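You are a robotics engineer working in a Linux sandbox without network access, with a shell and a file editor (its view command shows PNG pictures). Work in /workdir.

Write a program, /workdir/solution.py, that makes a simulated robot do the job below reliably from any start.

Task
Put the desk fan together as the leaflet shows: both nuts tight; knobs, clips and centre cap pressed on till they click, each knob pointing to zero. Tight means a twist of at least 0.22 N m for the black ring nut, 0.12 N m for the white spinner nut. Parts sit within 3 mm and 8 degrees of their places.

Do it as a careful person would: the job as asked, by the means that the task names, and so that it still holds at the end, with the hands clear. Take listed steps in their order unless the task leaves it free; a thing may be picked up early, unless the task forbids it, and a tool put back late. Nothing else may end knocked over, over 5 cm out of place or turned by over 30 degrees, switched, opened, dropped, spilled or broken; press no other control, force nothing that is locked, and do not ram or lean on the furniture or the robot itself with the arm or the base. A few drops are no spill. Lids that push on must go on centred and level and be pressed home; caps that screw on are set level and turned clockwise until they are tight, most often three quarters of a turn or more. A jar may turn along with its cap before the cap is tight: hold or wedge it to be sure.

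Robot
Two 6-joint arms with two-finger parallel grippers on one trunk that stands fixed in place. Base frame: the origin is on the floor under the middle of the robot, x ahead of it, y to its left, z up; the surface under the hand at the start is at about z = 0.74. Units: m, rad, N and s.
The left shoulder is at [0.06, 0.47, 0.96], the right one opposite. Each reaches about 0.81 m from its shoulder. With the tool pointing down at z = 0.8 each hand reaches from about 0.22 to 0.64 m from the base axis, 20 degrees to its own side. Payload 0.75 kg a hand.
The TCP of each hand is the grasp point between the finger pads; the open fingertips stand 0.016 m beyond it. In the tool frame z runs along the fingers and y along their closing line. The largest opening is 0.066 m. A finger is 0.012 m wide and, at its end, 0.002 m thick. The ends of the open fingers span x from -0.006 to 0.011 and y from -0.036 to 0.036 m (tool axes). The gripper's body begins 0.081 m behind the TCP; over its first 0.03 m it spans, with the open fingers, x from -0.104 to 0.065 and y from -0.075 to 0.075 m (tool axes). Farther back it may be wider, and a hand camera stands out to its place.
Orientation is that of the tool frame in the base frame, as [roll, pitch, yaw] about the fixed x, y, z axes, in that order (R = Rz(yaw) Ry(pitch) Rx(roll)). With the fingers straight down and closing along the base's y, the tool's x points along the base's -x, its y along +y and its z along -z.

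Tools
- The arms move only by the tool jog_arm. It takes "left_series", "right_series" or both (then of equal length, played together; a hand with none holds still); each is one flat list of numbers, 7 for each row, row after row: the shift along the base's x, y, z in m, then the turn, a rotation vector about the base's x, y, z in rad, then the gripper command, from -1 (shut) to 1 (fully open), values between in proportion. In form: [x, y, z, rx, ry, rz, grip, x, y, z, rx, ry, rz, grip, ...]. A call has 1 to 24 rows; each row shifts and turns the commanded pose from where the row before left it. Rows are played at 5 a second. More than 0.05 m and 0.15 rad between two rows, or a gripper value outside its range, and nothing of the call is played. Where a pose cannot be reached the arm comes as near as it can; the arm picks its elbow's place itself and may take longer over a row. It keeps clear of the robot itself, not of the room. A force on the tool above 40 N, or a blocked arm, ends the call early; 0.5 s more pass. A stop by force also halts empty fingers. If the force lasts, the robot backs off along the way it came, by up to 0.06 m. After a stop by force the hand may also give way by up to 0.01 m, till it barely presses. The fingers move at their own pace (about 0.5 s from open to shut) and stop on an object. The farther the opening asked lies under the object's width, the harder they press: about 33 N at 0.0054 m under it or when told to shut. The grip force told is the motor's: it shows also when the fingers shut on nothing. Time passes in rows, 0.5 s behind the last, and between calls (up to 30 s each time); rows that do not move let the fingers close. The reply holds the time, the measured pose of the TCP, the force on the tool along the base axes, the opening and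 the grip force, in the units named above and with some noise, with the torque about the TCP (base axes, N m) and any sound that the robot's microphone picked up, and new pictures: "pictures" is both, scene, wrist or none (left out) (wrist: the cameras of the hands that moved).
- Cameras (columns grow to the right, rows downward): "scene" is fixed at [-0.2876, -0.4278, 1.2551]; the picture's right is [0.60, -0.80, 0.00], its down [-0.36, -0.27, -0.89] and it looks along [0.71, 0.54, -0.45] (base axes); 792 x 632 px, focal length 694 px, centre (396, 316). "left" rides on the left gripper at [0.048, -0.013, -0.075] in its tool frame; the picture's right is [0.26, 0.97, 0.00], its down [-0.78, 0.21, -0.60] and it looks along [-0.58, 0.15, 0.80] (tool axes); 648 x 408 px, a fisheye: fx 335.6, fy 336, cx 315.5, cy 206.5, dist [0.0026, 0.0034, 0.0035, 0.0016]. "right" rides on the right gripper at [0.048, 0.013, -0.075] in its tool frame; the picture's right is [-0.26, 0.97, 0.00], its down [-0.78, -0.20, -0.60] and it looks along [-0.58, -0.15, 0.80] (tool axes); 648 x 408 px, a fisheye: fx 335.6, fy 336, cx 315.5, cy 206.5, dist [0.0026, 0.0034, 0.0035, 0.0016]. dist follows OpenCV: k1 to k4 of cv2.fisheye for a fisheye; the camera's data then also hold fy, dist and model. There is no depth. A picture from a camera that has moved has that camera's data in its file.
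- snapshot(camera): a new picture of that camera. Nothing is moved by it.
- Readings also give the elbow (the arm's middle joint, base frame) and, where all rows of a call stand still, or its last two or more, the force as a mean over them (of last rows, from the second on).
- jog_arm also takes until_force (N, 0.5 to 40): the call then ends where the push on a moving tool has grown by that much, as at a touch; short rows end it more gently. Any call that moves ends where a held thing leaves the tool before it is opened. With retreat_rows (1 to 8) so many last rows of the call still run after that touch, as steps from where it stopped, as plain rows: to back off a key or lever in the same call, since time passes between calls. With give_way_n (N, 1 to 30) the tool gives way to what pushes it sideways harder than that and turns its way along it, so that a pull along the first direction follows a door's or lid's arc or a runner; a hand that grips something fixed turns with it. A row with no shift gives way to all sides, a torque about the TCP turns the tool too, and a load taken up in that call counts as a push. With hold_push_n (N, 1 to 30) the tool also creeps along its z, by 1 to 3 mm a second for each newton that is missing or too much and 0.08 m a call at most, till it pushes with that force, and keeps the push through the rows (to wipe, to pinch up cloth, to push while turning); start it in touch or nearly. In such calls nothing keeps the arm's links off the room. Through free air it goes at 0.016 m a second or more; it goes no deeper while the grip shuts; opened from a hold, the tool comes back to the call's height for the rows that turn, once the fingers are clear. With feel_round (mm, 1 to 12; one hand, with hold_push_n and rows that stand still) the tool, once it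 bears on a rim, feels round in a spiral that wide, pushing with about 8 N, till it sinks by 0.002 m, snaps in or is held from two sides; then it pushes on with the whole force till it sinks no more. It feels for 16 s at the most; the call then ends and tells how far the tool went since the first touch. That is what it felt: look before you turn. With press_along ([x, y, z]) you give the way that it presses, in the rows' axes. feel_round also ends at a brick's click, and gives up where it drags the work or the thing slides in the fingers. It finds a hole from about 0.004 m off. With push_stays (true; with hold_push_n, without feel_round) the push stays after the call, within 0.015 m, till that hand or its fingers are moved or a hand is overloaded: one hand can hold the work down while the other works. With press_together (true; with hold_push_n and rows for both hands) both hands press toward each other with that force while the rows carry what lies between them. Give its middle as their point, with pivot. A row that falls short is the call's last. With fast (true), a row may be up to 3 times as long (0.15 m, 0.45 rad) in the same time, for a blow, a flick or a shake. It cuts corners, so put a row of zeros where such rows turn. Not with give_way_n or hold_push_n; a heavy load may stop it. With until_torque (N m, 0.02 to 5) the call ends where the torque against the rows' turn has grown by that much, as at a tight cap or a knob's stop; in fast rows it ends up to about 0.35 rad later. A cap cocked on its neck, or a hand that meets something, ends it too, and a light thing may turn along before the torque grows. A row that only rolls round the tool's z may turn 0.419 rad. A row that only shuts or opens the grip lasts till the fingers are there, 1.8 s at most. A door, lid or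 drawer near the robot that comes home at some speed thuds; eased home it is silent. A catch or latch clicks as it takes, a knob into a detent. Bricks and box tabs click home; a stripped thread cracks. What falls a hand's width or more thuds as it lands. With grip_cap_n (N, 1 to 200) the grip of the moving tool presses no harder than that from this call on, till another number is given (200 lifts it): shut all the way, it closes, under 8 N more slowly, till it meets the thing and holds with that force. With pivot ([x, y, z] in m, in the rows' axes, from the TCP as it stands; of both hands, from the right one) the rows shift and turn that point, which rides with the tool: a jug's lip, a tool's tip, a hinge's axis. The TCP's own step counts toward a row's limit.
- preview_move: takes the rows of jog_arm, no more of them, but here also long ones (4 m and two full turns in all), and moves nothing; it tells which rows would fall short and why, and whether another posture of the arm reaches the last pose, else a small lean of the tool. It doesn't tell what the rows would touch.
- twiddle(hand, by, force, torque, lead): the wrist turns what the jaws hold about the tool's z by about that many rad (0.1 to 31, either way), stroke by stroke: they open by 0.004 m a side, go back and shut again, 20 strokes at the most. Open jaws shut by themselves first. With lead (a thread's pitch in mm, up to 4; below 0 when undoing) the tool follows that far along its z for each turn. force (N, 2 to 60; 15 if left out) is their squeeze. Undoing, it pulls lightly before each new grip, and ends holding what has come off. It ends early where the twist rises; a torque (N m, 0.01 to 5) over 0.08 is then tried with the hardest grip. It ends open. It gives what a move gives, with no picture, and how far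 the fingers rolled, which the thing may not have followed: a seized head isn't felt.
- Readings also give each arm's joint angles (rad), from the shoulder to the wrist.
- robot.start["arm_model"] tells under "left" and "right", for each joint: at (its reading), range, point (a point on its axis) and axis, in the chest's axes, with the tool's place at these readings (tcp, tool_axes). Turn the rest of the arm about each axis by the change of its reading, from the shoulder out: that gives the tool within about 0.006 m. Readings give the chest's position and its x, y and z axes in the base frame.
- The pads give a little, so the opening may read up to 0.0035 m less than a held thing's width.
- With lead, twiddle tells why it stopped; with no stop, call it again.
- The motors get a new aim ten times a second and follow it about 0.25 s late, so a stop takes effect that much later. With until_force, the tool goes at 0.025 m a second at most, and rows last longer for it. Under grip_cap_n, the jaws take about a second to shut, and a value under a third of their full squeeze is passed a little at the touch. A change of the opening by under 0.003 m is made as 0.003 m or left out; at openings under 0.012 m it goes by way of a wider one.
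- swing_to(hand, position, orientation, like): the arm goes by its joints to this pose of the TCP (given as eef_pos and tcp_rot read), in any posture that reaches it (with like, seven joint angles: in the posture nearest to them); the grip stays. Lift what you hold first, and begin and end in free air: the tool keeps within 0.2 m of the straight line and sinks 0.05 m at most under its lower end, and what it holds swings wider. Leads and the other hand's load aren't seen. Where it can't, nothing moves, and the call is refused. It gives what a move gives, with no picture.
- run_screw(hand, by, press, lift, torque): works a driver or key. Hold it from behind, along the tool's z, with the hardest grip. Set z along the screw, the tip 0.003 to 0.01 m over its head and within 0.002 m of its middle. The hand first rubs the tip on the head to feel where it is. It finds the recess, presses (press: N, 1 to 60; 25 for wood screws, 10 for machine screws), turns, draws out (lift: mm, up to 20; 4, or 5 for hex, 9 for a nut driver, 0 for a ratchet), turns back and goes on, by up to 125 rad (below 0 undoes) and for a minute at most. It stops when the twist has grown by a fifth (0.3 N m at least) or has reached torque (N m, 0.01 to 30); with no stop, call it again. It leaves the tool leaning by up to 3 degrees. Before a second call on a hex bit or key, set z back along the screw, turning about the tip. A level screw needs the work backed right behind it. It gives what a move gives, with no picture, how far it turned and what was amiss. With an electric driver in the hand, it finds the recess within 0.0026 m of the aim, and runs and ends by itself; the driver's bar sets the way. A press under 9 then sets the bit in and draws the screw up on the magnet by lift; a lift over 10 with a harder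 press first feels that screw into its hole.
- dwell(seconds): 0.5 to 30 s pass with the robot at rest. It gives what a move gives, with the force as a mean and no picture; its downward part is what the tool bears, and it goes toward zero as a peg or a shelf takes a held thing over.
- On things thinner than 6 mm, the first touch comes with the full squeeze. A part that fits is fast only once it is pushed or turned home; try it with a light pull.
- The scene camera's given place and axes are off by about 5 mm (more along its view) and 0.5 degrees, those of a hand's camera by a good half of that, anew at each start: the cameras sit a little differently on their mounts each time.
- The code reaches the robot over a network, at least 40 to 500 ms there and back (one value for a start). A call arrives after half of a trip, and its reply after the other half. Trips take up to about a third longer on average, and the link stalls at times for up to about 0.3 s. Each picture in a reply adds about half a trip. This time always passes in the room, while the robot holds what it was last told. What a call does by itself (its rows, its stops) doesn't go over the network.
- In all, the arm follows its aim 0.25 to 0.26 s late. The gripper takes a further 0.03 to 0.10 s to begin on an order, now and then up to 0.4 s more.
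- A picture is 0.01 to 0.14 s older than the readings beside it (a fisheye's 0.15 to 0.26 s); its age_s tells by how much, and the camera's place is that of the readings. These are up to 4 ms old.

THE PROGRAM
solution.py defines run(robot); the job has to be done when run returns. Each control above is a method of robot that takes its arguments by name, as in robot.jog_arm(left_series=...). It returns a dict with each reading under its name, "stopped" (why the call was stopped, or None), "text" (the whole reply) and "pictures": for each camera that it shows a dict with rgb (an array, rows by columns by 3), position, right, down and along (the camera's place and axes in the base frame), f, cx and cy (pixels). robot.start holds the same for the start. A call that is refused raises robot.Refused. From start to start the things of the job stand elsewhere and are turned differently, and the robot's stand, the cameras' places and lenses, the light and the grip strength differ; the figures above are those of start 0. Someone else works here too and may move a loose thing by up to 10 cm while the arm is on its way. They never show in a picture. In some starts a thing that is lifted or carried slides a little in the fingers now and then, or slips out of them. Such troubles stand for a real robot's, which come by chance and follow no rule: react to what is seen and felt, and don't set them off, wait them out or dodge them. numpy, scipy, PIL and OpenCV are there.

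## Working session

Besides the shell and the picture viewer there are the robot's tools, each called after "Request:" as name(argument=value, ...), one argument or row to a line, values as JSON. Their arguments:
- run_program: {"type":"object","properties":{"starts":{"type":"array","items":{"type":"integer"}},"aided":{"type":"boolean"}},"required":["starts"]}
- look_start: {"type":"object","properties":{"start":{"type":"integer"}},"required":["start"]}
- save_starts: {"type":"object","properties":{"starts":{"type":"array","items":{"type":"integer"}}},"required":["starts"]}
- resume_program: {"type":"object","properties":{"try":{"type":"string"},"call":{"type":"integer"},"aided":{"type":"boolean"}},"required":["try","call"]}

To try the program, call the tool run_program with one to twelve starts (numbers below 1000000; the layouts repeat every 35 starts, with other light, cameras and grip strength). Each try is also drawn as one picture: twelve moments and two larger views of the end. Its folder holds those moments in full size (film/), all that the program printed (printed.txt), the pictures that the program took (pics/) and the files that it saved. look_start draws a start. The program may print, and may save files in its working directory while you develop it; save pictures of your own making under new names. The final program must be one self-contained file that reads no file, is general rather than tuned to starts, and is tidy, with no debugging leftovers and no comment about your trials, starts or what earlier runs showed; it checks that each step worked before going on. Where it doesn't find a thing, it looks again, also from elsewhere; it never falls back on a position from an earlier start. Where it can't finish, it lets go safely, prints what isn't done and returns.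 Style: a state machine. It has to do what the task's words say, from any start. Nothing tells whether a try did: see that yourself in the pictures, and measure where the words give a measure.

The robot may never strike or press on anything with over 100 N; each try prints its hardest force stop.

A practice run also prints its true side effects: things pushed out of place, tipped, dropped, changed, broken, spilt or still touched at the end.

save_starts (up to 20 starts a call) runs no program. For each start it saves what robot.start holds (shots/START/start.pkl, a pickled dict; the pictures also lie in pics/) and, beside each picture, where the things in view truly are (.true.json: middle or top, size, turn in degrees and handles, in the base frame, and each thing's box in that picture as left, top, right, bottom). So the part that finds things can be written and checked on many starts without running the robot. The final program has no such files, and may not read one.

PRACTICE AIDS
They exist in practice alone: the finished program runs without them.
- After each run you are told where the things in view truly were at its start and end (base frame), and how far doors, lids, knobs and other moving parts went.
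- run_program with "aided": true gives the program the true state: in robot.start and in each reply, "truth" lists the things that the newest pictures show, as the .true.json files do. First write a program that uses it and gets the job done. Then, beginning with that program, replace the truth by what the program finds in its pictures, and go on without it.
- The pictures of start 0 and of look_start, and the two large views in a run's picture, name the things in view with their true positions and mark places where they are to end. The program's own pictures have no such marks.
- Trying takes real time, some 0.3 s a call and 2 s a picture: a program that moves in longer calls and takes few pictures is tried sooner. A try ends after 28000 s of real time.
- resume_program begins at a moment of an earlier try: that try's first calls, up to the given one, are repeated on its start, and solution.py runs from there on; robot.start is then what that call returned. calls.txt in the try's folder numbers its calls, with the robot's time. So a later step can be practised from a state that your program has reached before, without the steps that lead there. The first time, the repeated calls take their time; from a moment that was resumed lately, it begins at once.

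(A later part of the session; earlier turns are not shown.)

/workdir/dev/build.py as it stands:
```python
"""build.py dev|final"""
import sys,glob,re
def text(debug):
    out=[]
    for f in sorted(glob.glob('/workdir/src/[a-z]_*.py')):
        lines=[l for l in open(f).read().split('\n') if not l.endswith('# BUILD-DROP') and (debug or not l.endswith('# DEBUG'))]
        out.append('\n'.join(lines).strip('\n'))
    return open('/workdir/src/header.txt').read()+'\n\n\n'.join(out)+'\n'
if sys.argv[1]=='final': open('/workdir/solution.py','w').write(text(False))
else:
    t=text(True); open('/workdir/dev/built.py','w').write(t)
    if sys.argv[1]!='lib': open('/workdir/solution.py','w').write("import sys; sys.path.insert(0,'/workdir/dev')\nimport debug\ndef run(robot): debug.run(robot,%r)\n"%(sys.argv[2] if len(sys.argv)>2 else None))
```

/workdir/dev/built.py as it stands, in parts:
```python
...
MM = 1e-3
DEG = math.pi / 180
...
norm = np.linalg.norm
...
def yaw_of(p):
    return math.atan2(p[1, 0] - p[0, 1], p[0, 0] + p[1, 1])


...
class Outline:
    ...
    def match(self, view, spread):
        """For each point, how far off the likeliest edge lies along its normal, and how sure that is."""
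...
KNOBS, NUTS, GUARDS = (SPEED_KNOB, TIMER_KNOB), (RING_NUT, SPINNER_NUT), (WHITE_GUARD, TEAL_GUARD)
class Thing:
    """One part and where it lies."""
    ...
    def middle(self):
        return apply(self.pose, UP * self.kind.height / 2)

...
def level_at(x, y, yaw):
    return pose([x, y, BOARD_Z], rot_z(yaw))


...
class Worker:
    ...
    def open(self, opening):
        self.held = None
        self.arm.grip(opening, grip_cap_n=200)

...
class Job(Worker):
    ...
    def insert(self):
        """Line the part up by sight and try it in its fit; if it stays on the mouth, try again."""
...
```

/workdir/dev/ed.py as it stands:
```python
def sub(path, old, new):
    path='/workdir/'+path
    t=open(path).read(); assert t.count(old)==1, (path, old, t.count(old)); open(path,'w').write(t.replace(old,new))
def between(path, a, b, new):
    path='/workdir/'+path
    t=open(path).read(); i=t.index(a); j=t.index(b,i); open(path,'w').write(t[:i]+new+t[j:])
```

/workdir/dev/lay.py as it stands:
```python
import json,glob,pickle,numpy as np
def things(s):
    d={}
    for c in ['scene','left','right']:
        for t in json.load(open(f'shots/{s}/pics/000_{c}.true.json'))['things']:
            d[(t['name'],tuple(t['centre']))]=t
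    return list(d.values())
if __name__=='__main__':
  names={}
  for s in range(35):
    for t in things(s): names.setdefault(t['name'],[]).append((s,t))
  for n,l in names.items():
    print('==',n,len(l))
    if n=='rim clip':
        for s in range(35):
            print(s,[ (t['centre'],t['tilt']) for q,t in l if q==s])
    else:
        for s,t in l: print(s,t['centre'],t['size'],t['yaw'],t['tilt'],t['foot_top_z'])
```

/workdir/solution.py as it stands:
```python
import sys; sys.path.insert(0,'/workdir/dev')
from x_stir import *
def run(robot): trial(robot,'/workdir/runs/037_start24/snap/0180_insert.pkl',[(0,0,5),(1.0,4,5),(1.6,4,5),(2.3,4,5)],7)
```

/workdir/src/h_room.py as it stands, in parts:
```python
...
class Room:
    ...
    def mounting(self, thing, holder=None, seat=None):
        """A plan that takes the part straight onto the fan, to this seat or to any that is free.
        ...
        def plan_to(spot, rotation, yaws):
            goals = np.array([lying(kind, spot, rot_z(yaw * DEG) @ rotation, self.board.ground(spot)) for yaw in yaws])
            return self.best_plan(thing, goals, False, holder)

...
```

```bash
cd /workdir && python - <<'EOF'
import sys; sys.path.insert(0,'/workdir/dev')
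from ed import *
f='src/h_room.py'
between(f,'''                plans.append(plan)
                costs = {yaw''','''        return None

    def making_room''','''                costs = {yaw: then.cost for yaw in (yaws if kind in KNOBS else [0])
                         if (then := later.mounting(Thing(kind, level_at(*spot, yaw * DEG + yaw_of(rotation)))))}
                handy = [yaw for yaw in costs if costs[yaw] < min(costs.values()) + 0.4]
                if handy and (onward := plan_to(spot, rotation, handy) if kind in KNOBS else plan):
                    plan, onward.onward = onward, min(costs.values())
                if plan.onward < 2.2:
                    return plan
                plans.append(plan)
                if kind in KNOBS and len(plans) > 8:
                    break
            plans = [plan for plan in plans if holder or not thing.upright or norm(plan.goal[:2, 3] - thing.middle[:2]) > 30 * MM]
            if plans:
                return min(plans, key=lambda plan: plan.cost + min(2 * plan.onward, 20)
                           + 10 * max(norm(plan.goal[:3, 3] - arm.shoulder) for arm in self.arms))
''')
EOF
python dev/build.py lib && cd dev && (timeout 550 python t_plan.py 0 > /tmp/p0.txt 2>&1 & timeout 550 python t_plan.py 1 > /tmp/p1.txt 2>&1; wait) ; sort -n /tmp/p0.txt /tmp/p1.txt | sed -e 's/.*sta [^ ]* //' 
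```

```text
spi l-0/0.1>(496,400), cli r-20/0.6>(400,-175) 22
spi l-30/1.1>(328,160), cli r48/2.5>(592,16) 33
16
tim r30/2.2>(568,-79), rin l-0/0.1>(496,304), spi l-10/0.4>(376,160), cli r-30/1.7>(544,-7) 65
spe l-10/0.4>(472,112), cli r40/1.6>(544,16) 40
rin l-0/0.1>(496,496), cli r-30/1.7>(544,-7) 32
spi l-30/0.9>(400,160), cli r30/2.3 13
spe l-0/0.2>(352,304), tim l-0/0.1>(448,88), spa r30/0.7>(520,-55), cli r20/2.6 42
tim l30/0.8>(568,184), rin l-0/0.2>(496,424), cli r40/1.4>(568,-7) 33
tim r-0/0.1>(376,-151), rin l-20/0.9>(568,256), cli r-10/2.5, cli r40/1.9>(520,16) 51
rin l-0/0.1>(520,304), cli r-10/2.6, cli r40/1.7>(544,16) 117
cli r40/1.8>(520,16), cli r48/2.0>(568,16) 91
cli r40/1.7>(544,16) 35
rin l30/1.6>(520,160), spi l40/1.1>(473,258), cli r40/1.5>(544,16), cli r48/2.0>(568,40) 89
spa l-0/0.0>(328,256), spi l-0/0.0>(424,184), whi l-0/0.0>(496,304), spe l48/2.3, cli r30/1.6>(544,-7) 28
tim r-0/0.0>(400,-295), spi l-0/0.0>(328,160), cli r40/1.7>(520,-7) 45
tim r20/1.2>(496,-55), rin l-10/0.9>(544,400), cli r40/1.6>(520,-7), cen r-0/0.0>(328,-175) 39
spe l-0/0.2>(472,352), cli r-10/2.3, cli r40/1.9>(520,16), cen r-0/0.1>(496,-343) 54
cli r30/2.0>(520,16), cli r40/1.8>(544,16) 142
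cli r48/2.9>(328,184) 50
```

```bash
cd /workdir; pgrep -af t_plan; sort -n /tmp/p0.txt /tmp/p1.txt | cut -c1-260
```

```text
0 spe r-0/0.1>(400,-223), tim r-0/0.0>(352,-175), cli l-0/0.0>(424,184), sta l20/0.3(355,0,94), sta r-0/0.1(355,0,-90), spi l-0/0.1>(496,400), cli r-20/0.6>(400,-175) 22
1 spe l-0/0.0>(352,160), cli r-0/0.0>(304,-127), cli r-0/0.0>(328,-151), sta r20/0.3(355,0,61), sta r-0/0.1(355,0,-90), spi l-30/1.1>(328,160), cli r48/2.5>(592,16) 33
2 spa l-0/0.0>(376,136), tim l-0/0.0>(448,112), cli l-0/0.0>(304,136), cli r-0/0.0>(376,-271), sta r-0/0.0(355,-150,-90), sta r-0/0.0(355,0,-90) 16
3 spi l-0/0.0>(352,136), sta r30/0.4(504,-15,-89), sta r30/0.5(355,0,-89), tim r30/2.2>(568,-79), rin l-0/0.1>(496,304), spi l-10/0.4>(376,160), cli r-30/1.7>(544,-7) 65
4 cli r10/0.2>(304,-151), cli r10/0.2>(424,-151), cli r-0/0.0>(376,-151), cen l10/0.2>(328,184), sta l10/0.1(355,15,-18), sta l-0/0.0(355,15,-100), spe l-10/0.4>(472,112), cli r40/1.6>(544,16) 40
5 tim r30/0.7>(400,-199), spi l-0/0.0>(424,256), cli l-0/0.0>(376,256), sta l10/0.1(355,145,-90), sta l-0/0.0(355,0,-90), rin l-0/0.1>(496,496), cli r-30/1.7>(544,-7) 32
6 tim r-0/0.0>(400,-175), sta r20/0.3(355,-15,-91), sta r-0/0.0(355,-15,-80), spi l-30/0.9>(400,160), cli r30/2.3 13
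7 sta r10/0.1(355,-15,-77), spe l-0/0.2>(352,304), tim l-0/0.1>(448,88), spa r30/0.7>(520,-55), cli r20/2.6 42
8 pro l-0/0.0>(328,304), cli r-0/0.0>(376,-151), cen r20/0.3>(544,-175), sta l-0/0.0(355,150,-90), sta l-0/0.0(355,0,-90), tim l30/0.8>(568,184), rin l-0/0.2>(496,424), cli r40/1.4>(568,-7) 33
9 spe r20/0.5>(376,-151), spi l-0/0.0>(472,304), cli r10/0.2>(376,-247), sta r40/0.9(355,0,-108), sta r-0/0.0(355,0,-90), tim r-0/0.1>(376,-151), rin l-20/0.9>(568,256), cli r-10/2.5, cli r40/1.9>(520,16) 51
10 tim l-0/0.1>(424,136), spi r-0/0.0>(328,-175), cli r10/0.1>(424,-199), cen r-0/0.0>(376,-151), sta r30/0.5(355,0,-105), sta r-0/0.0(355,0,-90), rin l-0/0.1>(520,304), cli r-10/2.6, cli r40/1.7>(544,16) 117
11 tim l-0/0.0>(424,232), sta l30/0.5(355,86,-110), sta l-0/0.0(355,0,-110), sta r-0/0.0(355,0,-90), cli r40/1.8>(520,16), cli r48/2.0>(568,16) 91
12 tim l-0/0.0>(304,232), cli r20/0.4>(424,-247), cli l10/0.2>(304,136), sta l20/0.3(355,0,23), sta r-0/0.0(355,0,-90), cli r40/1.7>(544,16) 35
13 spe l-0/0.0>(328,160), tim l-0/0.0>(400,160), sta l20/0.3(355,15,-90), rin l30/1.6>(520,160), spi l40/1.1>(473,258), cli r40/1.5>(544,16), cli r48/2.0>(568,40) 89
14 sta r-0/0.0(358,-15,-99), sta r-0/0.0(358,-15,-80), spa l-0/0.0>(328,256), spi l-0/0.0>(424,184), whi l-0/0.0>(496,304), spe l48/2.3, cli r30/1.6>(544,-7) 28
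15 cli r-0/0.1>(376,-151), sta l10/0.1(355,-15,-81), tim r-0/0.0>(400,-295), spi l-0/0.0>(328,160), cli r40/1.7>(520,-7) 45
16 sta l-0/0.0(355,0,-83), tim r20/1.2>(496,-55), rin l-10/0.9>(544,400), cli r40/1.6>(520,-7), cen r-0/0.0>(328,-175) 39
17 tim r-0/0.1>(376,-175), cli r-0/0.0>(400,-127), sta r30/0.5(355,0,-137), sta l-0/0.0(355,0,-90), spe l-0/0.2>(472,352), cli r-10/2.3, cli r40/1.9>(520,16), cen r-0/0.1>(496,-343) 54
18 tim r-0/0.0>(400,-151), sta r30/0.5(355,14,34), sta l-0/0.1(355,14,-100), cli r30/2.0>(520,16), cli r40/1.8>(544,16) 142
20 spe r-0/0.0>(376,-199), cli r-0/0.1>(400,-151), cen r-0/0.0>(424,-223), sta r40/0.8(361,-15,-63), sta r-0/0.0(361,-15,-80), cli r48/2.9>(328,184) 50
```

```bash
cd /workdir && python dev/build.py dev && cat > dev/sumup.py <<'EOF'
import sys,glob,re,os
for d in sorted(glob.glob('/workdir/runs/%s_*'%sys.argv[1]),key=lambda d:int(d.split('start')[1])):
    if not os.path.exists(d+'/log.txt'): continue
    L=open(d+'/log.txt').read().split('\n'); out=[]; n=0; probes=0; t=''
    for l in L:
        m=re.match(r'\[(\d+)\]',l)
        if m: n=int(m.group(1))
        if '== ' in l: t=l.split('t=')[1]
        if ' probed ' in l: probes+=1
        if 'PLAN' in l:
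            if probes>1: out[-1]+=f'x{probes}'
            probes=0; w=l.split(); k=w[1][:3]
            out.append(k.upper() if 'MOUNT' in l else k)
        if '== tap' in l: out.append('tap')
        if l.startswith('Setback'): out.append(f"<{n}:{l.split(chr(39))[1]}:{l.split(': ',1)[1][:44]}>")
        if l.startswith(('Not done','The fan')): out.append(l[:30])
    print(os.path.basename(d)[4:],f'(L{int(d.split("start")[1])%35})',' '.join(out),f'n={n} t={t}')
EOF
```

```text
(no output)
```

Request:
run_program(
  starts=[100,101,102,103,104,105,106,107],
  aided=true,
)

```text
start 100: the program ran to its end; ended at 2430 s after 737 calls; force stops 0; side effects: none; picture: runs/039_start100/film.png
truly, at the start (base frame, m): desk fan stand middle [0.49, 0.027, 0.82], turned 101.0 degrees; small white guard middle [0.54, 0.257, 0.772], turned -91.0 degrees; hub spacer middle [0.595, 0.156, 0.752], turned 19.0 degrees; small orange propeller middle [0.364, 0.294, 0.758], turned -81.0 degrees; small teal guard middle [0.553, -0.244, 0.77], turned 174.0 degrees; black speed knob middle [0.375, 0.026, 0.756], turned -61.0 degrees; red timer knob middle [0.342, -0.248, 0.756], turned 69.0 degrees; black ring nut middle [0.293, 0.449, 0.751], turned 86.0 degrees; white spinner nut middle [0.402, 0.415, 0.755], turned -46.0 degrees; rim clip middle [0.296, -0.176, 0.754], turned -75.0 degrees; rim clip middle [0.653, -0.09, 0.746], turned 150.0 degrees; rim clip middle [0.355, -0.31, 0.754], turned 23.0 degrees; rim clip middle [0.535, -0.116, 0.754], turned 154.0 degrees; centre cap middle [0.319, -0.12, 0.755], turned -7.0 degrees; grey work board middle [0.455, 0.053, 0.744], turned -91.0 degrees
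truly, at the end (base frame, m): desk fan stand middle [0.343, 0.018, 0.82], turned -93.0 degrees; small white guard middle [0.365, 0.017, 0.86], turned -92.0 degrees; small orange propeller middle [0.367, 0.023, 0.872], turned 68.0 degrees; small teal guard middle [0.365, 0.017, 0.894], turned 178.0 degrees; black speed knob middle [0.301, 0.053, 0.777], turned -93.0 degrees; red timer knob middle [0.298, -0.011, 0.777], turned -94.0 degrees; black ring nut middle [0.365, 0.017, 0.848], turned -53.0 degrees; rim clip middle [0.304, -0.04, 0.883], turned -115.0 degrees; rim clip middle [0.259, -0.202, 0.746], turned 91.0 degrees; rim clip middle [0.499, -0.078, 0.754], turned 134.0 degrees; rim clip middle [0.422, -0.044, 0.883], turned -122.0 degrees; centre cap middle [0.319, -0.12, 0.755], turned -7.0 degrees
Setback in step 'inspect': the clip is not in its place
Not done: clip, clip, centre cap

start 101: the program ran to its end; ended at 1702 s after 730 calls; force stops 2, the hardest at 63 N; side effects: none; picture: runs/039_start101/film.png
truly, at the start (base frame, m): desk fan stand middle [0.535, -0.01, 0.82], turned -7.0 degrees; small white guard middle [0.52, 0.162, 0.772], turned -90.0 degrees; hub spacer middle [0.329, 0.297, 0.752], turned -20.0 degrees; small orange propeller middle [0.348, 0.171, 0.758], turned -90.0 degrees; small teal guard middle [0.558, -0.203, 0.77], turned 84.0 degrees; black speed knob middle [0.433, -0.064, 0.756], turned 176.0 degrees; red timer knob middle [0.296, -0.021, 0.756], turned -173.0 degrees; black ring nut middle [0.561, 0.343, 0.753], turned 128.0 degrees; white spinner nut middle [0.273, 0.075, 0.755], turned 7.0 degrees; rim clip middle [0.37, -0.181, 0.754], turned -27.0 degrees; rim clip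 middle [0.412, -0.27, 0.754], turned 164.0 degrees; rim clip middle [0.427, -0.423, 0.754], turned -15.0 degrees; rim clip middle [0.418, -0.134, 0.754], turned -10.0 degrees; centre cap middle [0.484, -0.331, 0.755], turned -179.0 degrees; grey work board middle [0.44, -0.043, 0.744], turned -90.0 degrees
truly, at the end (base frame, m): desk fan stand middle [0.338, -0.019, 0.82], turned -79.0 degrees; small white guard middle [0.36, -0.015, 0.86], turned -80.0 degrees; hub spacer middle [0.36, -0.015, 0.857], turned 15.0 degrees; small orange propeller middle [0.355, -0.017, 0.872], turned -155.0 degrees; small teal guard middle [0.558, -0.203, 0.77], turned 84.0 degrees; black speed knob middle [0.289, 0.005, 0.777], turned -82.0 degrees; red timer knob middle [0.3, -0.058, 0.777], turned -77.0 degrees; black ring nut middle [0.359, -0.015, 0.847], turned 139.0 degrees; white spinner nut middle [0.273, 0.075, 0.755], turned 7.0 degrees; rim clip middle [0.37, -0.181, 0.754], turned -27.0 degrees; rim clip middle [0.412, -0.27, 0.754], turned 164.0 degrees; rim clip middle [0.427, -0.424, 0.754], turned -15.0 degrees; rim clip middle [0.418, -0.135, 0.754], turned -10.0 degrees; centre cap middle [0.484, -0.332, 0.755], turned -179.0 degrees; purple plug middle [0.543, 0.441, 0.746], turned 90.0 degrees; red plug middle [0.543, 0.483, 0.746], turned 90.0 degrees
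Setback in step 'take': stopped in row 1 (left hand): the force on the tool passed its limit at 40 N (the read
Setback in step 'take': the fingers have missed the spinner nut
Setback in step 'take': the fingers have missed the spinner nut
Setback in step 'take': the fingers have missed the spinner nut
Setback in step 'take': the fingers have missed the spinner nut
Setback in step 'take': the fingers have missed the spinner nut
Setback in step 'take': the fingers have missed the spinner nut
Setback in step 'take': the fingers have missed the spinner nut
Setback in step 'take': stopped in row 1 (right hand): the force on the tool passed its limit at 63 N (the rea
Setback in step 'take': the fingers have missed the spinner nut
Not done: spinner nut, teal guard, clip, clip, clip, clip, centre cap

start 102: the program ran to its end; ended at 2333 s after 888 calls; force stops 0; side effects: none; picture: runs/039_start102/film.png
truly, at the start (base frame, m): desk fan stand middle [0.561, 0.091, 0.82], turned -99.0 degrees; small white guard middle [0.537, 0.26, 0.772], turned -90.0 degrees; hub spacer middle [0.4, 0.462, 0.747], turned -3.0 degrees; small orange propeller middle [0.366, 0.271, 0.758], turned -90.0 degrees; small teal guard middle [0.534, -0.15, 0.77], turned -90.0 degrees; black speed knob middle [0.549, -0.04, 0.756], turned -3.0 degrees; red timer knob middle [0.367, -0.29, 0.756], turned 98.0 degrees; black ring nut middle [0.611, 0.422, 0.753], turned -42.0 degrees; white spinner nut middle [0.486, 0.445, 0.755], turned 169.0 degrees; rim clip middle [0.286, 0.174, 0.754], turned -32.0 degrees; rim clip middle [0.44, 0.123, 0.754], turned 105.0 degrees; rim clip middle [0.586, -0.267, 0.754], turned -138.0 degrees; rim clip middle [0.426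, -0.213, 0.754], turned -67.0 degrees; centre cap middle [0.304, -0.301, 0.755], turned 78.0 degrees; grey work board middle [0.456, 0.056, 0.744], turned -90.0 degrees
truly, at the end (base frame, m): desk fan stand middle [0.382, 0.01, 0.82], turned -94.0 degrees; small white guard middle [0.404, 0.009, 0.86], turned -91.0 degrees; hub spacer middle [0.404, 0.008, 0.857], turned 26.0 degrees; small orange propeller middle [0.403, 0.003, 0.872], turned -104.0 degrees; small teal guard middle [0.534, -0.15, 0.77], turned -90.0 degrees; black speed knob middle [0.34, 0.045, 0.777], turned -94.0 degrees; red timer knob middle [0.336, -0.019, 0.777], turned -101.0 degrees; black ring nut middle [0.404, 0.009, 0.846], turned -5.0 degrees; white spinner nut middle [0.404, 0.009, 0.895], turned -74.0 degrees; rim clip middle [0.285, 0.174, 0.754], turned -32.0 degrees; rim clip middle [0.426, 0.185, 0.754], turned 93.0 degrees; rim clip middle [0.586, -0.267, 0.754], turned -138.0 degrees; rim clip middle [0.425, -0.213, 0.754], turned -67.0 degrees; centre cap middle [0.304, -0.302, 0.755], turned 78.0 degrees; purple plug middle [0.543, 0.541, 0.746], turned 90.0 degrees; red plug middle [0.543, 0.583, 0.746], turned 90.0 degrees
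Setback in step 'screw': the fingers have missed the spinner nut
Setback in step 'inspect': the spinner nut is not in its place
Setback in step 'approach': the spinner nut is not where it was
Setback in step 'choose': there is no way to get the spinner nut to its place
Setback in step 'choose': there is no way to get the spinner nut to its place
Setback in step 'choose': there is no way to get the spinner nut to its place
Setback in step 'choose': there is no way to get the spinner nut to its place
Setback in step 'choose': there is no way to get the spinner nut to its place
Setback in step 'choose': there is no way to get the spinner nut to its place
Not done: spinner nut, teal guard, clip, clip, clip, clip, centre cap

start 103: the program ran to its end; ended at 1994 s after 805 calls; force stops 0; side effects: none; picture: runs/039_start103/film.png
truly, at the start (base frame, m): desk fan stand middle [0.54, 0.182, 0.82], turned -90.0 degrees; small white guard middle [0.613, 0.334, 0.772], turned 178.0 degrees; hub spacer middle [0.667, 0.537, 0.752], turned 168.0 degrees; small orange propeller middle [0.37, 0.441, 0.758], turned 48.0 degrees; small teal guard middle [0.586, -0.024, 0.77], turned -90.0 degrees; black speed knob middle [0.497, 0.436, 0.756], turned 175.0 degrees; red timer knob middle [0.349, -0.066, 0.756], turned 56.0 degrees; black ring nut middle [0.607, 0.535, 0.753], turned -92.0 degrees; white spinner nut middle [0.434, 0.177, 0.755], turned -34.0 degrees; rim clip middle [0.41, -0.178, 0.754], turned -163.0 degrees; rim clip middle [0.396, 0.221, 0.754], turned -75.0 degrees; rim clip middle [0.635, -0.172, 0.754], turned 166.0 degrees; rim clip middle [0.49, 0.09, 0.754], turned 34.0 degrees; centre cap middle [0.325, 0.042, 0.753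], turned -110.0 degrees; grey work board middle [0.507, 0.182, 0.744], turned -90.0 degrees; purple plug middle [0.593, 0.641, 0.746], turned 90.0 degrees
truly, at the end (base frame, m): desk fan stand middle [0.365, 0.003, 0.82], turned -57.0 degrees; small white guard middle [0.383, 0.015, 0.86], turned -147.0 degrees; hub spacer middle [0.384, 0.015, 0.857], turned 93.0 degrees; small orange propeller middle [0.387, 0.012, 0.872], turned -38.0 degrees; small teal guard middle [0.585, -0.024, 0.77], turned -90.0 degrees; black speed knob middle [0.31, 0.006, 0.777], turned -59.0 degrees; red timer knob middle [0.345, -0.048, 0.777], turned -57.0 degrees; black ring nut middle [0.383, 0.015, 0.846], turned 44.0 degrees; white spinner nut middle [0.383, 0.015, 0.89], turned -122.0 degrees; rim clip middle [0.41, -0.179, 0.754], turned -163.0 degrees; rim clip middle [0.396, 0.307, 0.754], turned -51.0 degrees; rim clip middle [0.634, -0.172, 0.754], turned 166.0 degrees; rim clip middle [0.444, 0.188, 0.754], turned -31.0 degrees; centre cap middle [0.446, -0.099, 0.755], turned -139.0 degrees; grey work board middle [0.507, 0.182, 0.744], turned -90.0 degrees
Setback in step 'screw': the fingers have missed the spinner nut
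Setback in step 'inspect': the spinner nut is not in its place
Setback in step 'approach': the spinner nut is not where it was
Setback in step 'choose': there is no way to get the spinner nut to its place
Setback in step 'approach': the spinner nut is not where it was
Setback in step 'choose': there is no way to get the spinner nut to its place
Setback in step 'approach': the spinner nut is not where it was
Setback in step 'take': the fingers have missed the spinner nut
Setback in step 'choose': there is no way to get the spinner nut to its place
Not done: spinner nut, teal guard, clip, clip, clip, clip, centre cap

start 104: the program ran to its end; ended at 1984 s after 763 calls; force stops 0; side effects: df propeller on the floor; picture: runs/039_start104/film.png
truly, at the start (base frame, m): desk fan stand middle [0.469, 0.156, 0.82], turned -80.0 degrees; small white guard middle [0.544, 0.324, 0.772], turned -90.0 degrees; hub spacer middle [0.602, 0.175, 0.752], turned 151.0 degrees; small orange propeller middle [0.424, 0.5, 0.758], turned 12.0 degrees; small teal guard middle [0.545, -0.086, 0.77], turned -90.0 degrees; black speed knob middle [0.307, 0.139, 0.756], turned 9.0 degrees; red timer knob middle [0.506, -0.194, 0.756], turned -88.0 degrees; black ring nut middle [0.594, 0.452, 0.753], turned -86.0 degrees; white spinner nut middle [0.339, 0.468, 0.755], turned 62.0 degrees; rim clip middle [0.471, 0.019, 0.754], turned -102.0 degrees; rim clip middle [0.341, 0.183, 0.754], turned -99.0 degrees; rim clip middle [0.308, -0.112, 0.754], turned 141.0 degrees; rim clip middle [0.35, -0.114, 0.754], turned -162.0 degrees; centre cap middle [0.368, -0.052, 0.755], turned 43.0 degrees; grey work board middle [0.465, 0.119, 0.744], turned -90.0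 degrees
truly, at the end (base frame, m): desk fan stand middle [0.341, -0.007, 0.82], turned -82.0 degrees; small white guard middle [0.363, -0.004, 0.86], turned -170.0 degrees; hub spacer middle [0.363, -0.004, 0.857], turned 117.0 degrees; small orange propeller middle [0.28, -0.054, 0.01], turned -71.0 degrees; small teal guard middle [0.545, -0.086, 0.77], turned -90.0 degrees; black speed knob middle [0.293, 0.019, 0.777], turned -82.0 degrees; red timer knob middle [0.302, -0.044, 0.777], turned -83.0 degrees; black ring nut middle [0.363, -0.004, 0.849], turned -99.0 degrees; white spinner nut middle [0.339, 0.467, 0.755], turned 62.0 degrees; rim clip middle [0.33, -0.172, 0.754], turned 29.0 degrees; rim clip middle [0.341, 0.182, 0.754], turned -99.0 degrees; rim clip middle [0.308, -0.113, 0.754], turned 141.0 degrees; rim clip middle [0.35, -0.115, 0.754], turned -162.0 degrees; centre cap middle [0.394, -0.197, 0.755], turned 41.0 degrees; purple plug middle [0.543, 0.591, 0.746], turned 90.0 degrees; red plug middle [0.543, 0.633, 0.746], turned 90.0 degrees
Setback in step 'offer': the fan does not show where it should stand
Setback in step 'offer': the fan does not show where it should stand
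Setback in step 'inspect': the propeller is not in its place
Setback in step 'approach': the propeller is not where it was
Setback in step 'choose': there is no way to get the propeller to its place
Setback in step 'choose': there is no way to get the propeller to its place
Setback in step 'choose': there is no way to get the propeller to its place
Setback in step 'choose': there is no way to get the propeller to its place
Setback in step 'approach': the propeller is not where it was
Not done: propeller, spinner nut, teal guard, clip, clip, clip, clip, centre cap

start 105: the program ran to its end; ended at 1389 s after 621 calls; force stops 1, the hardest at 40 N; side effects: df propeller is still touched; picture: runs/039_start105/film.png
truly, at the start (base frame, m): desk fan stand middle [0.559, 0.093, 0.82], turned 94.0 degrees; small white guard middle [0.564, 0.269, 0.772], turned -80.0 degrees; hub spacer middle [0.264, 0.308, 0.744], turned -96.0 degrees; small orange propeller middle [0.308, 0.215, 0.758], turned -14.0 degrees; small teal guard middle [0.52, -0.14, 0.77], turned 37.0 degrees; black speed knob middle [0.271, -0.014, 0.754], turned -34.0 degrees; red timer knob middle [0.363, -0.078, 0.756], turned 149.0 degrees; black ring nut middle [0.572, 0.431, 0.753], turned -153.0 degrees; white spinner nut middle [0.384, 0.447, 0.753], turned -122.0 degrees; rim clip middle [0.35, 0.116, 0.754], turned 167.0 degrees; rim clip middle [0.353, -0.12, 0.754], turned -46.0 degrees; rim clip middle [0.315, -0.217, 0.754], turned -144.0 degrees; rim clip middle [0.34, -0.278, 0.754], turned 25.0 degrees; centre cap middle [0.524, -0.286, 0.755], turned 4.0 degrees; grey work board middle [0.452, 0.05, 0.744], turned -90.0 degrees; purple plug middle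 [0.543, 0.541, 0.746], turned 90.0 degrees
truly, at the end (base frame, m): desk fan stand middle [0.327, 0.001, 0.82], turned -92.0 degrees; small white guard middle [0.349, 0.0, 0.86], turned -93.0 degrees; hub spacer middle [0.349, 0.0, 0.857], turned -165.0 degrees; small orange propeller middle [0.31, 0.214, 0.759], turned -14.0 degrees; small teal guard middle [0.52, -0.14, 0.77], turned 37.0 degrees; black speed knob middle [0.285, 0.035, 0.777], turned -93.0 degrees; red timer knob middle [0.282, -0.029, 0.777], turned -91.0 degrees; black ring nut middle [0.349, 0.0, 0.846], turned -87.0 degrees; white spinner nut middle [0.384, 0.447, 0.753], turned -122.0 degrees; rim clip middle [0.424, 0.185, 0.754], turned -174.0 degrees; rim clip middle [0.353, -0.12, 0.754], turned -46.0 degrees; rim clip middle [0.315, -0.217, 0.754], turned -144.0 degrees; rim clip middle [0.34, -0.278, 0.754], turned 25.0 degrees; centre cap middle [0.524, -0.286, 0.755], turned 4.0 degrees; grey work board middle [0.452, 0.05, 0.744], turned -90.0 degrees; purple plug middle [0.543, 0.541, 0.746], turned 90.0 degrees
Setback in step 'survey': not all parts are in sight
Setback in step 'survey': not all parts are in sight
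Setback in step 'offer': the fan does not show where it should stand
Setback in step 'offer': the fan does not show where it should stand
Setback in step 'offer': the fan does not show where it should stand
Setback in step 'offer': the fan does not show where it should stand
Setback in step 'offer': the fan does not show where it should stand
Setback in step 'offer': the fan does not show where it should stand
Setback in step 'offer': the fan does not show where it should stand
Setback in step 'offer': the fan does not show where it should stand
Setback in step 'offer': the fan does not show where it should stand
Setback in step 'give_up': stopped in row 5 (left hand): the force on the tool passed its limit at 40 N (the r
Not done: propeller, spinner nut, teal guard, clip, clip, clip, clip, centre cap

start 106: the program ran to its end; ended at 1667 s after 571 calls; force stops 0; side effects: none; picture: runs/039_start106/film.png
truly, at the start (base frame, m): desk fan stand middle [0.497, -0.029, 0.82], turned 61.0 degrees; small white guard middle [0.522, 0.167, 0.772], turned -90.0 degrees; hub spacer middle [0.441, 0.34, 0.752], turned -15.0 degrees; small orange propeller middle [0.302, 0.303, 0.758], turned -20.0 degrees; small teal guard middle [0.379, -0.248, 0.77], turned -84.0 degrees; black speed knob middle [0.362, 0.074, 0.756], turned -136.0 degrees; red timer knob middle [0.361, -0.408, 0.756], turned 28.0 degrees; black ring nut middle [0.568, 0.351, 0.753], turned -14.0 degrees; white spinner nut middle [0.27, 0.1, 0.755], turned -123.0 degrees; rim clip middle [0.64, -0.081, 0.746], turned 147.0 degrees; rim clip middle [0.309, -0.039, 0.754], turned -32.0 degrees; rim clip middle [0.343, -0.119, 0.754], turned 71.0 degrees; rim clip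 middle [0.591, -0.177, 0.754], turned 172.0 degrees; centre cap middle [0.569, -0.402, 0.755], turned 7.0 degrees; grey work board middle [0.444, -0.038, 0.744], turned -90.0 degrees
truly, at the end (base frame, m): desk fan stand middle [0.338, -0.015, 0.82], turned -82.0 degrees; small white guard middle [0.36, -0.011, 0.86], turned -82.0 degrees; hub spacer middle [0.36, -0.011, 0.857], turned -106.0 degrees; small teal guard middle [0.378, -0.248, 0.77], turned -84.0 degrees; black speed knob middle [0.29, 0.011, 0.777], turned -82.0 degrees; red timer knob middle [0.299, -0.053, 0.777], turned -84.0 degrees; black ring nut middle [0.36, -0.011, 0.849], turned 14.0 degrees; white spinner nut middle [0.27, 0.1, 0.755], turned -123.0 degrees; rim clip middle [0.64, -0.081, 0.746], turned 147.0 degrees; rim clip middle [0.299, -0.137, 0.754], turned -29.0 degrees; rim clip middle [0.512, -0.185, 0.754], turned 51.0 degrees; rim clip middle [0.591, -0.177, 0.754], turned 172.0 degrees; centre cap middle [0.569, -0.402, 0.755], turned 7.0 degrees; purple plug middle [0.543, 0.441, 0.746], turned 90.0 degrees; red plug middle [0.543, 0.483, 0.746], turned 90.0 degrees; white plug middle [0.543, 0.525, 0.746], turned 90.0 degrees
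Setback in step 'offer': the fan does not show where it should stand
Setback in step 'offer': the fan does not show where it should stand
Setback in step 'inspect': the propeller is not in its place
Setback in step 'choose': there is no way to get the propeller to its place
Setback in step 'choose': there is no way to get the propeller to its place
Setback in step 'approach': the propeller is not where it was
Setback in step 'choose': there is no way to get the propeller to its place
Setback in step 'choose': there is no way to get the propeller to its place
Setback in step 'choose': there is no way to get the propeller to its place
Not done: propeller, spinner nut, teal guard, clip, clip, clip, clip, centre cap

start 107: the program ran to its end; ended at 1904 s after 706 calls; force stops 0; side effects: df propeller on the floor; picture: runs/039_start107/film.png
truly, at the start (base frame, m): desk fan stand middle [0.485, -0.15, 0.82], turned -90.0 degrees; small white guard middle [0.547, 0.026, 0.772], turned 72.0 degrees; hub spacer middle [0.278, 0.049, 0.752], turned 96.0 degrees; small orange propeller middle [0.62, 0.248, 0.757], turned 107.0 degrees; small teal guard middle [0.56, -0.32, 0.77], turned 89.0 degrees; black speed knob middle [0.305, -0.277, 0.756], turned 155.0 degrees; red timer knob middle [0.379, 0.038, 0.756], turned -97.0 degrees; black ring nut middle [0.31, 0.199, 0.753], turned -66.0 degrees; white spinner nut middle [0.436, 0.176, 0.755], turned 178.0 degrees; rim clip middle [0.279, -0.015, 0.754], turned -60.0 degrees; rim clip middle [0.313, -0.55, 0.746], turned 7.0 degrees; rim clip middle [0.459, -0.295, 0.754], turned -133.0 degrees; rim clip middle [0.292, -0.17, 0.754], turned -173.0 degrees; centre cap middle [0.288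, -0.367, 0.755], turned -128.0 degrees; grey work board middle [0.452, -0.15, 0.744], turned -90.0 degrees; leaflet middle [0.766, -0.187, 0.873], turned -87.0 degrees
truly, at the end (base frame, m): desk fan stand middle [0.336, -0.015, 0.82], turned -87.0 degrees; small white guard middle [0.358, -0.014, 0.86], turned 1.0 degrees; hub spacer middle [0.358, -0.014, 0.857], turned -148.0 degrees; small teal guard middle [0.56, -0.32, 0.77], turned 89.0 degrees; black speed knob middle [0.291, 0.014, 0.777], turned -90.0 degrees; red timer knob middle [0.294, -0.05, 0.777], turned -87.0 degrees; black ring nut middle [0.358, -0.014, 0.849], turned -18.0 degrees; white spinner nut middle [0.436, 0.176, 0.755], turned 178.0 degrees; rim clip middle [0.423, 0.113, 0.754], turned -45.0 degrees; rim clip middle [0.313, -0.55, 0.746], turned 7.0 degrees; rim clip middle [0.459, -0.295, 0.754], turned -133.0 degrees; rim clip middle [0.401, -0.277, 0.754], turned 169.0 degrees; centre cap middle [0.288, -0.367, 0.755], turned -128.0 degrees; white plug middle [0.543, 0.425, 0.746], turned 90.0 degrees; red plug middle [0.543, 0.383, 0.746], turned 90.0 degrees; purple plug middle [0.543, 0.341, 0.746], turned 90.0 degrees
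Setback in step 'approach': the timer knob is not where it was
Setback in step 'inspect': the propeller is not in its place
Setback in step 'approach': the propeller is not where it was
Setback in step 'offer': the fan does not show where it should stand
Setback in step 'inspect': the propeller is not in its place
Setback in step 'approach': the propeller is not where it was
Setback in step 'approach': the propeller is not where it was
Setback in step 'choose': there is no way to get the propeller to its place
Setback in step 'choose': there is no way to get the propeller to its place
Setback in step 'choose': there is no way to get the propeller to its place
Not done: propeller, spinner nut, teal guard, clip, clip, clip, clip, centre cap
```

```bash
cd /workdir; python dev/sumup.py 039
```

```text
start100 (L30) spe sta sta SPE tap TIM WHIx2 rin RIN SPA PRO SPI TEAx3 CLI CLI <643:inspect:the clip is not in its place> CLIx2 CLI cli cli cli cli cli cli cli cli cli cli cli cli cli cli cli cli cli cli cli cli cli cli cli Not done: clip, clip, centre c n=734 t=2423 cpu=1642
start101 (L31) spe tim sta sta sta SPE TIMx3 WHIx5 RIN SPA PRO <436:take:stopped in row 1 (left hand): the force on t> PRO spi <488:take:the fingers have missed the spinner nut> spi <509:take:the fingers have missed the spinner nut> spi <530:take:the fingers have missed the spinner nut> spi <584:take:the fingers have missed the spinner nut> spi <605:take:the fingers have missed the spinner nut> spi <626:take:the fingers have missed the spinner nut> spi <680:take:the fingers have missed the spinner nut> spi <705:take:stopped in row 1 (right hand): the force on > spi <726:take:the fingers have missed the spinner nut> Not done: spinner nut, teal gu n=726 t=1693 cpu=261
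start102 (L32) cli sta sta sta sta sta sta sta sta SPE TIMx3 sta WHIx2 RINx2 spa SPA PROx2 SPI <683:screw:the fingers have missed the spinner nut> <694:inspect:the spinner nut is not in its place> SPI <699:approach:the spinner nut is not where it was> <730:choose:there is no way to get the spinner nut to it> <761:choose:there is no way to get the spinner nut to it> <792:choose:there is no way to get the spinner nut to it> <823:choose:there is no way to get the spinner nut to it> <854:choose:there is no way to get the spinner nut to it> <885:choose:there is no way to get the spinner nut to it> Not done: spinner nut, teal gu n=885 t=2314 cpu=307
start103 (L33) cen cen spi cli sta sta sta cli sta sta sta sta SPE tap TIM WHI RIN SPA PRO SPI <618:screw:the fingers have missed the spinner nut> <628:inspect:the spinner nut is not in its place> SPI <633:approach:the spinner nut is not where it was> <658:choose:there is no way to get the spinner nut to it> SPI spi <687:approach:the spinner nut is not where it was> <716:choose:there is no way to get the spinner nut to it> spi spi <748:approach:the spinner nut is not where it was> spi <797:take:the fingers have missed the spinner nut> spi <802:choose:there is no way to get the spinner nut to it> Not done: spinner nut, teal gu n=802 t=1987 cpu=298
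start104 (L34) cen spe cli sta sta sta sta sta sta sta sta sta SPE TIM WHIx6 RIN SPA PRO <537:offer:the fan does not show where it should stand> <541:offer:the fan does not show where it should stand> <560:inspect:the propeller is not in its place> PRO <593:approach:the propeller is not where it was> <626:choose:there is no way to get the propeller to its > <659:choose:there is no way to get the propeller to its > <692:choose:there is no way to get the propeller to its > <725:choose:there is no way to get the propeller to its > pro <760:approach:the propeller is not where it was> Not done: propeller, spinner n n=760 t=1977 cpu=356
start105 (L0) <23:survey:not all parts are in sight> <47:survey:not all parts are in sight> spe tim cli sta sta sta SPE TIM tap WHIx4 RIN SPA PRO <586:offer:the fan does not show where it should stand> <590:offer:the fan does not show where it should stand> <594:offer:the fan does not show where it should stand> <598:offer:the fan does not show where it should stand> <602:offer:the fan does not show where it should stand> <606:offer:the fan does not show where it should stand> <610:offer:the fan does not show where it should stand> <614:offer:the fan does not show where it should stand> <618:offer:the fan does not show where it should stand> <621:give_up:stopped in row 5 (left hand): the force on t> Not done: propeller, spinner n n=621 t=1380 cpu=267
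start106 (L1) spe cli cli sta sta SPE tap TIM WHI RIN SPA PRO <353:offer:the fan does not show where it should stand> <357:offer:the fan does not show where it should stand> <372:inspect:the propeller is not in its place> <403:choose:there is no way to get the propeller to its > <438:choose:there is no way to get the propeller to its > PRO <475:approach:the propeller is not where it was> <506:choose:there is no way to get the propeller to its > <537:choose:there is no way to get the propeller to its > <568:choose:there is no way to get the propeller to its > Not done: propeller, spinner n n=568 t=1631 cpu=308
start107 (L2) tim spa cli cli sta sta SPE tap TIM <213:approach:the timer knob is not where it was> TIM WHIx3 RIN SPA PRO <468:inspect:the propeller is not in its place> PRO <472:approach:the propeller is not where it was> PRO <524:offer:the fan does not show where it should stand> <545:inspect:the propeller is not in its place> PRO <579:approach:the propeller is not where it was> pro <610:approach:the propeller is not where it was> <641:choose:there is no way to get the propeller to its > <672:choose:there is no way to get the propeller to its > <703:choose:there is no way to get the propeller to its > Not done: propeller, spinner n n=703 t=1868 cpu=441
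```

```bash
cd /workdir && for s in 104 100; do echo "--- $s"; awk '/PLAN ring nut.*MOUNT/{p=1} /PLAN spacer/{if(p)exit} p' runs/039_start$s/log.txt | cut -c1-175 | tail -42; done
```

```text
--- 104
[434]   held sup 0.77/107 d [-0.1  0.1 -0.1  0.8 -1.2  0. ]  
[434] == offer t=924 cpu=117
[436]   held sup 0.82/107 d [ 0.   0.1 -0.1  0.   0.5 -0. ]  
[436]   fan sup 0.80/212 d [-2.1  2.4 -0.6  0.2  0.8 -1.1] part-seat [-1.1 -4.  70.4 -1.  -0.4  1. ] TRUE-seat [-2.8 -4.7 70.5] yaw 0 tilt 4
[438] == insert t=934 cpu=118
[442]   held sup 0.81/106 d [-0.  -0.   0.1 -0.6  0.2  0. ]  
[442]   fan sup 0.78/189 d [ 0.3 -0.1 -0.1 -0.3  0.   0.3] part-seat [ 0.1 -0.2 18.6 -0.5  0.2 -0.6] TRUE-seat [-0.8 -0.7 19.5] yaw 0 tilt 3
[446]   aimed [-0.1 -0.5  2.2  0.6  0.4  0.1] F=[-0.8  2.1  1.2] gap=38.9 TRUE-seat [-0.8 -0.7 15.5] yaw 0 tilt 3
[447]   probed -1.9 F=[ 2.6 -1.2  6.8] gap=38.6 TRUE-seat [0.2 0.3 5.5] yaw 0 tilt 0
[448]   held sup 0.81/98 d [-0.1 -0.   0.4  0.8  0.1 -0. ]  
[448]   fan sup 0.77/184 d [ 0.1  0.2  0.3  0.1 -0.  -0. ] part-seat [0.1 0.4 5.1 1.2 0.3 0.1] TRUE-seat [0.2 0.3 5.5] yaw 0 tilt 0
[448]   seated -0.1 F=[ 2.6 -1.2  6.8] gap=38.6 TRUE-seat [0.2 0.3 5.5] yaw 0 tilt 0
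[448] == catch_thread t=946 cpu=118
[451]   first stroke 95.4 F=[-2.5  3.9  2.4] gap=38.4 TRUE-seat [ 0.2 -1.1  4.5] yaw 0 tilt 0
[454]   fan sup 0.74/217 d [ 0.4  1.  -0.1  0.4  0.1  0.5]  
[454]   on fan sup 0.77/126 d [ 0.1  0.6  4.6  0.   0.  -0. ]  TRUE-seat [ 0.2 -1.1  4.5] yaw 0 tilt 0
[464]   stroke 1 98.1 2.5 F=[-3.9  5.   2.7] gap=38.9 
[467]   fan sup 0.77/197 d [-0.4 -0.4  0.  -0.2  0.1 -0.2]  
[467]   on fan sup 0.80/99 d [ 0.1  0.4  4.   0.  -0.  -0. ]  TRUE-seat [ 0.2 -0.1  3.5] yaw 0 tilt 0
[471]   stroke 2 97.5 2.5 F=[  7.3 -11.7   5.6] gap=39.6 
[474]   fan sup 0.73/196 d [ 0.5  0.3  0.   0.  -0.3  0.1]  
[474]   on fan sup 0.65/126 d [ 0.   0.2  3.4 -0.  -0.   0. ]  TRUE-seat [ 0.2 -0.1  3.5] yaw 0 tilt 0
[481]   stroke 3 96.9 2.49 F=[-6.2 10.1  3. ] gap=38.6 
[484]   fan sup 0.71/195 d [ 0.1  0.4  0.1  0.1  0.1 -0.1]  
[484]   on fan sup 0.74/101 d [-0.   0.3  2.6 -0.   0.   0. ]  TRUE-seat [ 0.2 -0.1  2.5] yaw 0 tilt 0
[491] !! stopped in row 2 (left hand): the torque grew by the amount asked; the commanded pose is now the measured one
[491]   stroke 4 96.1 -2.5 F=[ 2.6 -3.8  4. ] gap=38.6 
[491] == tighten t=1029 cpu=118
[493]   twist -0.041 -2.509 F=[ 2.2 -2.5 15.7] gap=37.7 
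[494]   twist 0.043 -2.474 F=[-5.7  8.9 11.9] gap=37.7 
[495]   twist 0.067 -2.424 F=[ 2.1 -3.5 15.8] gap=37.7 
[496]   twist 0.091 -2.38 F=[-2.7  3.7 14.1] gap=37.7 
[497]   twist 0.031 -2.342 F=[ 2.8 -5.  17.1] gap=37.7 
[498]   twist 0.067 -2.289 F=[-6.9  9.5 12.6] gap=37.7 
[499]   twist 0.046 -2.242 F=[-2.7  4.2 13.5] gap=37.7 
[500]   twist 0.06 -2.199 F=[-4.7  8.8 11.1] gap=37.7 
[501]   twist 0.113 -2.155 F=[-6.2  9.2 12.4] gap=37.7 
[502]   twist 0.332 -2.136 F=[-7.8 11.7 12. ] gap=37.7 
[504] == inspect t=1044 cpu=118
[505]   fan sup 0.67/273 d [ 1.8 -1.5  0.3 -0.4 -0.4  0.8]  
[505]   on fan sup 0.74/108 d [-0.3  0.4  1.8  1.7 -0.9 -0. ]  TRUE-seat [ 0.2 -0.1  2.5] yaw 0 tilt 0
[505] == choose t=1046 cpu=118
--- 100
   PLAN ring nut left at [498.2 376.2] lean -0 cost 0.7 MOUNT [0. 0.]
[238] == approach t=659 cpu=93
[239]   loose sup 0.90/137 d [  0.   -0.7  -2.2  -1.6   0.1 169.4] at [498.2 375.5 747.6] yaw -0 tilt 1 TRUE [496. 373. 753.] yaw -179.0 tilt 0
[240]   loose sup 0.84/134 d [ -0.3  -0.2   1.1  -2.7   0.7 169.9] at [497.9 375.2 748.6] yaw -0 tilt 1 TRUE [496. 373. 753.] yaw -179.0 tilt 0
[240] == take t=666 cpu=94
[256]   shut [-0.2  0.5 19.8] F=[ 0.8 -0.6 -0.3] gap=38.5 
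[257]   held sup 0.87/107 d [ 0.1  0.4 -0.3  0.6 -1.4  0. ]  
[257] == offer t=694 cpu=94
[259]   held sup 0.82/107 d [-0.   0.1 -0.1  0.5  0.5 -0. ]  
[259]   fan sup 0.82/236 d [-2.6  1.1 -0.1  0.2  0.4 -0.2] part-seat [-1.7 -0.7 58.7  0.   0.3  0.6] TRUE-seat [-2.9 -0.1 59.5] yaw 0 tilt 3
[261] == insert t=704 cpu=94
[263]   held sup 0.82/108 d [ 0.  -0.   0.1 -0.4  0.7  0. ]  
[263]   fan sup 0.80/226 d [ 0.6 -0.   0.4  0.1 -0.1  0. ] part-seat [-0.9  1.2 18.5 -0.3  0.7 -0.1] TRUE-seat [-1.9  1.9 18.5] yaw 0 tilt 2
[264]   aimed [ 0.4 -0.3  3.4 -2.4  2.5  0.4] F=[-6.   8.8  0.6] gap=38.5 TRUE-seat [ 0.1 -0.1 16.5] yaw 0 tilt 3
[265]   probed -0.5 F=[-0.1  0.3  2.8] gap=38.5 TRUE-seat [ 0.1 -0.1  7.5] yaw 0 tilt 2
[266]   held sup 0.84/99 d [ 0.   0.1  0.2  1.3 -0.3 -0. ]  
[266]   fan sup 0.78/204 d [-0.6 -0.4 -0.  -0.2  0.3  0.2] part-seat [ 0.4 -0.   6.6  1.6 -0.5 -0.3] TRUE-seat [ 0.1 -0.1  7.5] yaw 0 tilt 2
[267]   seated -0.2 F=[0.1 1.  6.8] gap=38.5 TRUE-seat [0.1 0.9 5.5] yaw 0 tilt 0
[267] == catch_thread t=713 cpu=94
[270]   first stroke 97.0 F=[-3.1  5.3  2.1] gap=38.5 TRUE-seat [0.1 0.9 4.5] yaw 0 tilt 0
[273]   fan sup 0.77/246 d [-0.2  0.1 -0.5  0.   0.  -0.1]  
[273]   on fan sup 0.79/127 d [ 0.2  0.2  4.3  0.   0.  -0. ]  TRUE-seat [0.1 0.9 4.5] yaw 0 tilt 0
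[279]   stroke 1 97.8 2.5 F=[ 6.  -9.5  6.2] gap=39.5 
[282]   fan sup 0.73/236 d [ 0.2  1.   0.6  0.1 -0.2  0.3]  
[282]   on fan sup 0.77/111 d [ 0.2  0.2  3.9  0.  -0.  -0. ]  TRUE-seat [ 0.1 -0.1  3.5] yaw 0 tilt 0
[292]   stroke 2 97.4 2.49 F=[0.5 0.5 4.1] gap=38.1 
[295]   fan sup 0.74/222 d [-0.   0.5 -0.2  0.   0.1  0.2]  
[295]   on fan sup 0.79/111 d [ 0.1  0.2  3.1 -0.  -0.   0. ]  TRUE-seat [ 0.1 -0.1  3.5] yaw 0 tilt 0
[305]   stroke 3 96.6 2.49 F=[-2.8  3.4  0.7] gap=38.8 
[308]   fan sup 0.76/243 d [-0.2 -0.1  0.2  0.   0.  -0.2]  
[308]   on fan sup 0.66/117 d [ 0.1  0.2  2.4  0.   0.  -0. ]  TRUE-seat [ 0.1 -0.1  2.5] yaw 0 tilt 0
[318] !! stopped in row 14 (left hand): the torque grew by the amount asked; the commanded pose is now the measured one
[318]   stroke 4 95.9 2.16 F=[-0.4  0.5 -1.5] gap=39.2 
[318] == tighten t=829 cpu=95
[320]   twist -0.034 2.151 F=[ 0.8 -1.  14.6] gap=38.5 
[321]   twist 0.072 2.183 F=[ 3.7 -4.8 16.4] gap=38.5 
[322]   twist 0.226 2.209 F=[-3.3  4.4 15.6] gap=38.1 
[323]   twist 0.339 2.226 F=[-5.2  9.  11.9] gap=38.1 
[325] == inspect t=839 cpu=95
[326]   fan sup 0.78/264 d [-0.3 -1.  -0.  -0.3  0.1 -2. ]  
[326]   on fan sup 0.79/106 d [-0.5  0.1  1.1  0.3  2.6 -0. ]  TRUE-seat [ 0.1 -0.1  1.5] yaw 0 tilt 0
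[326] == choose t=841 cpu=95
```

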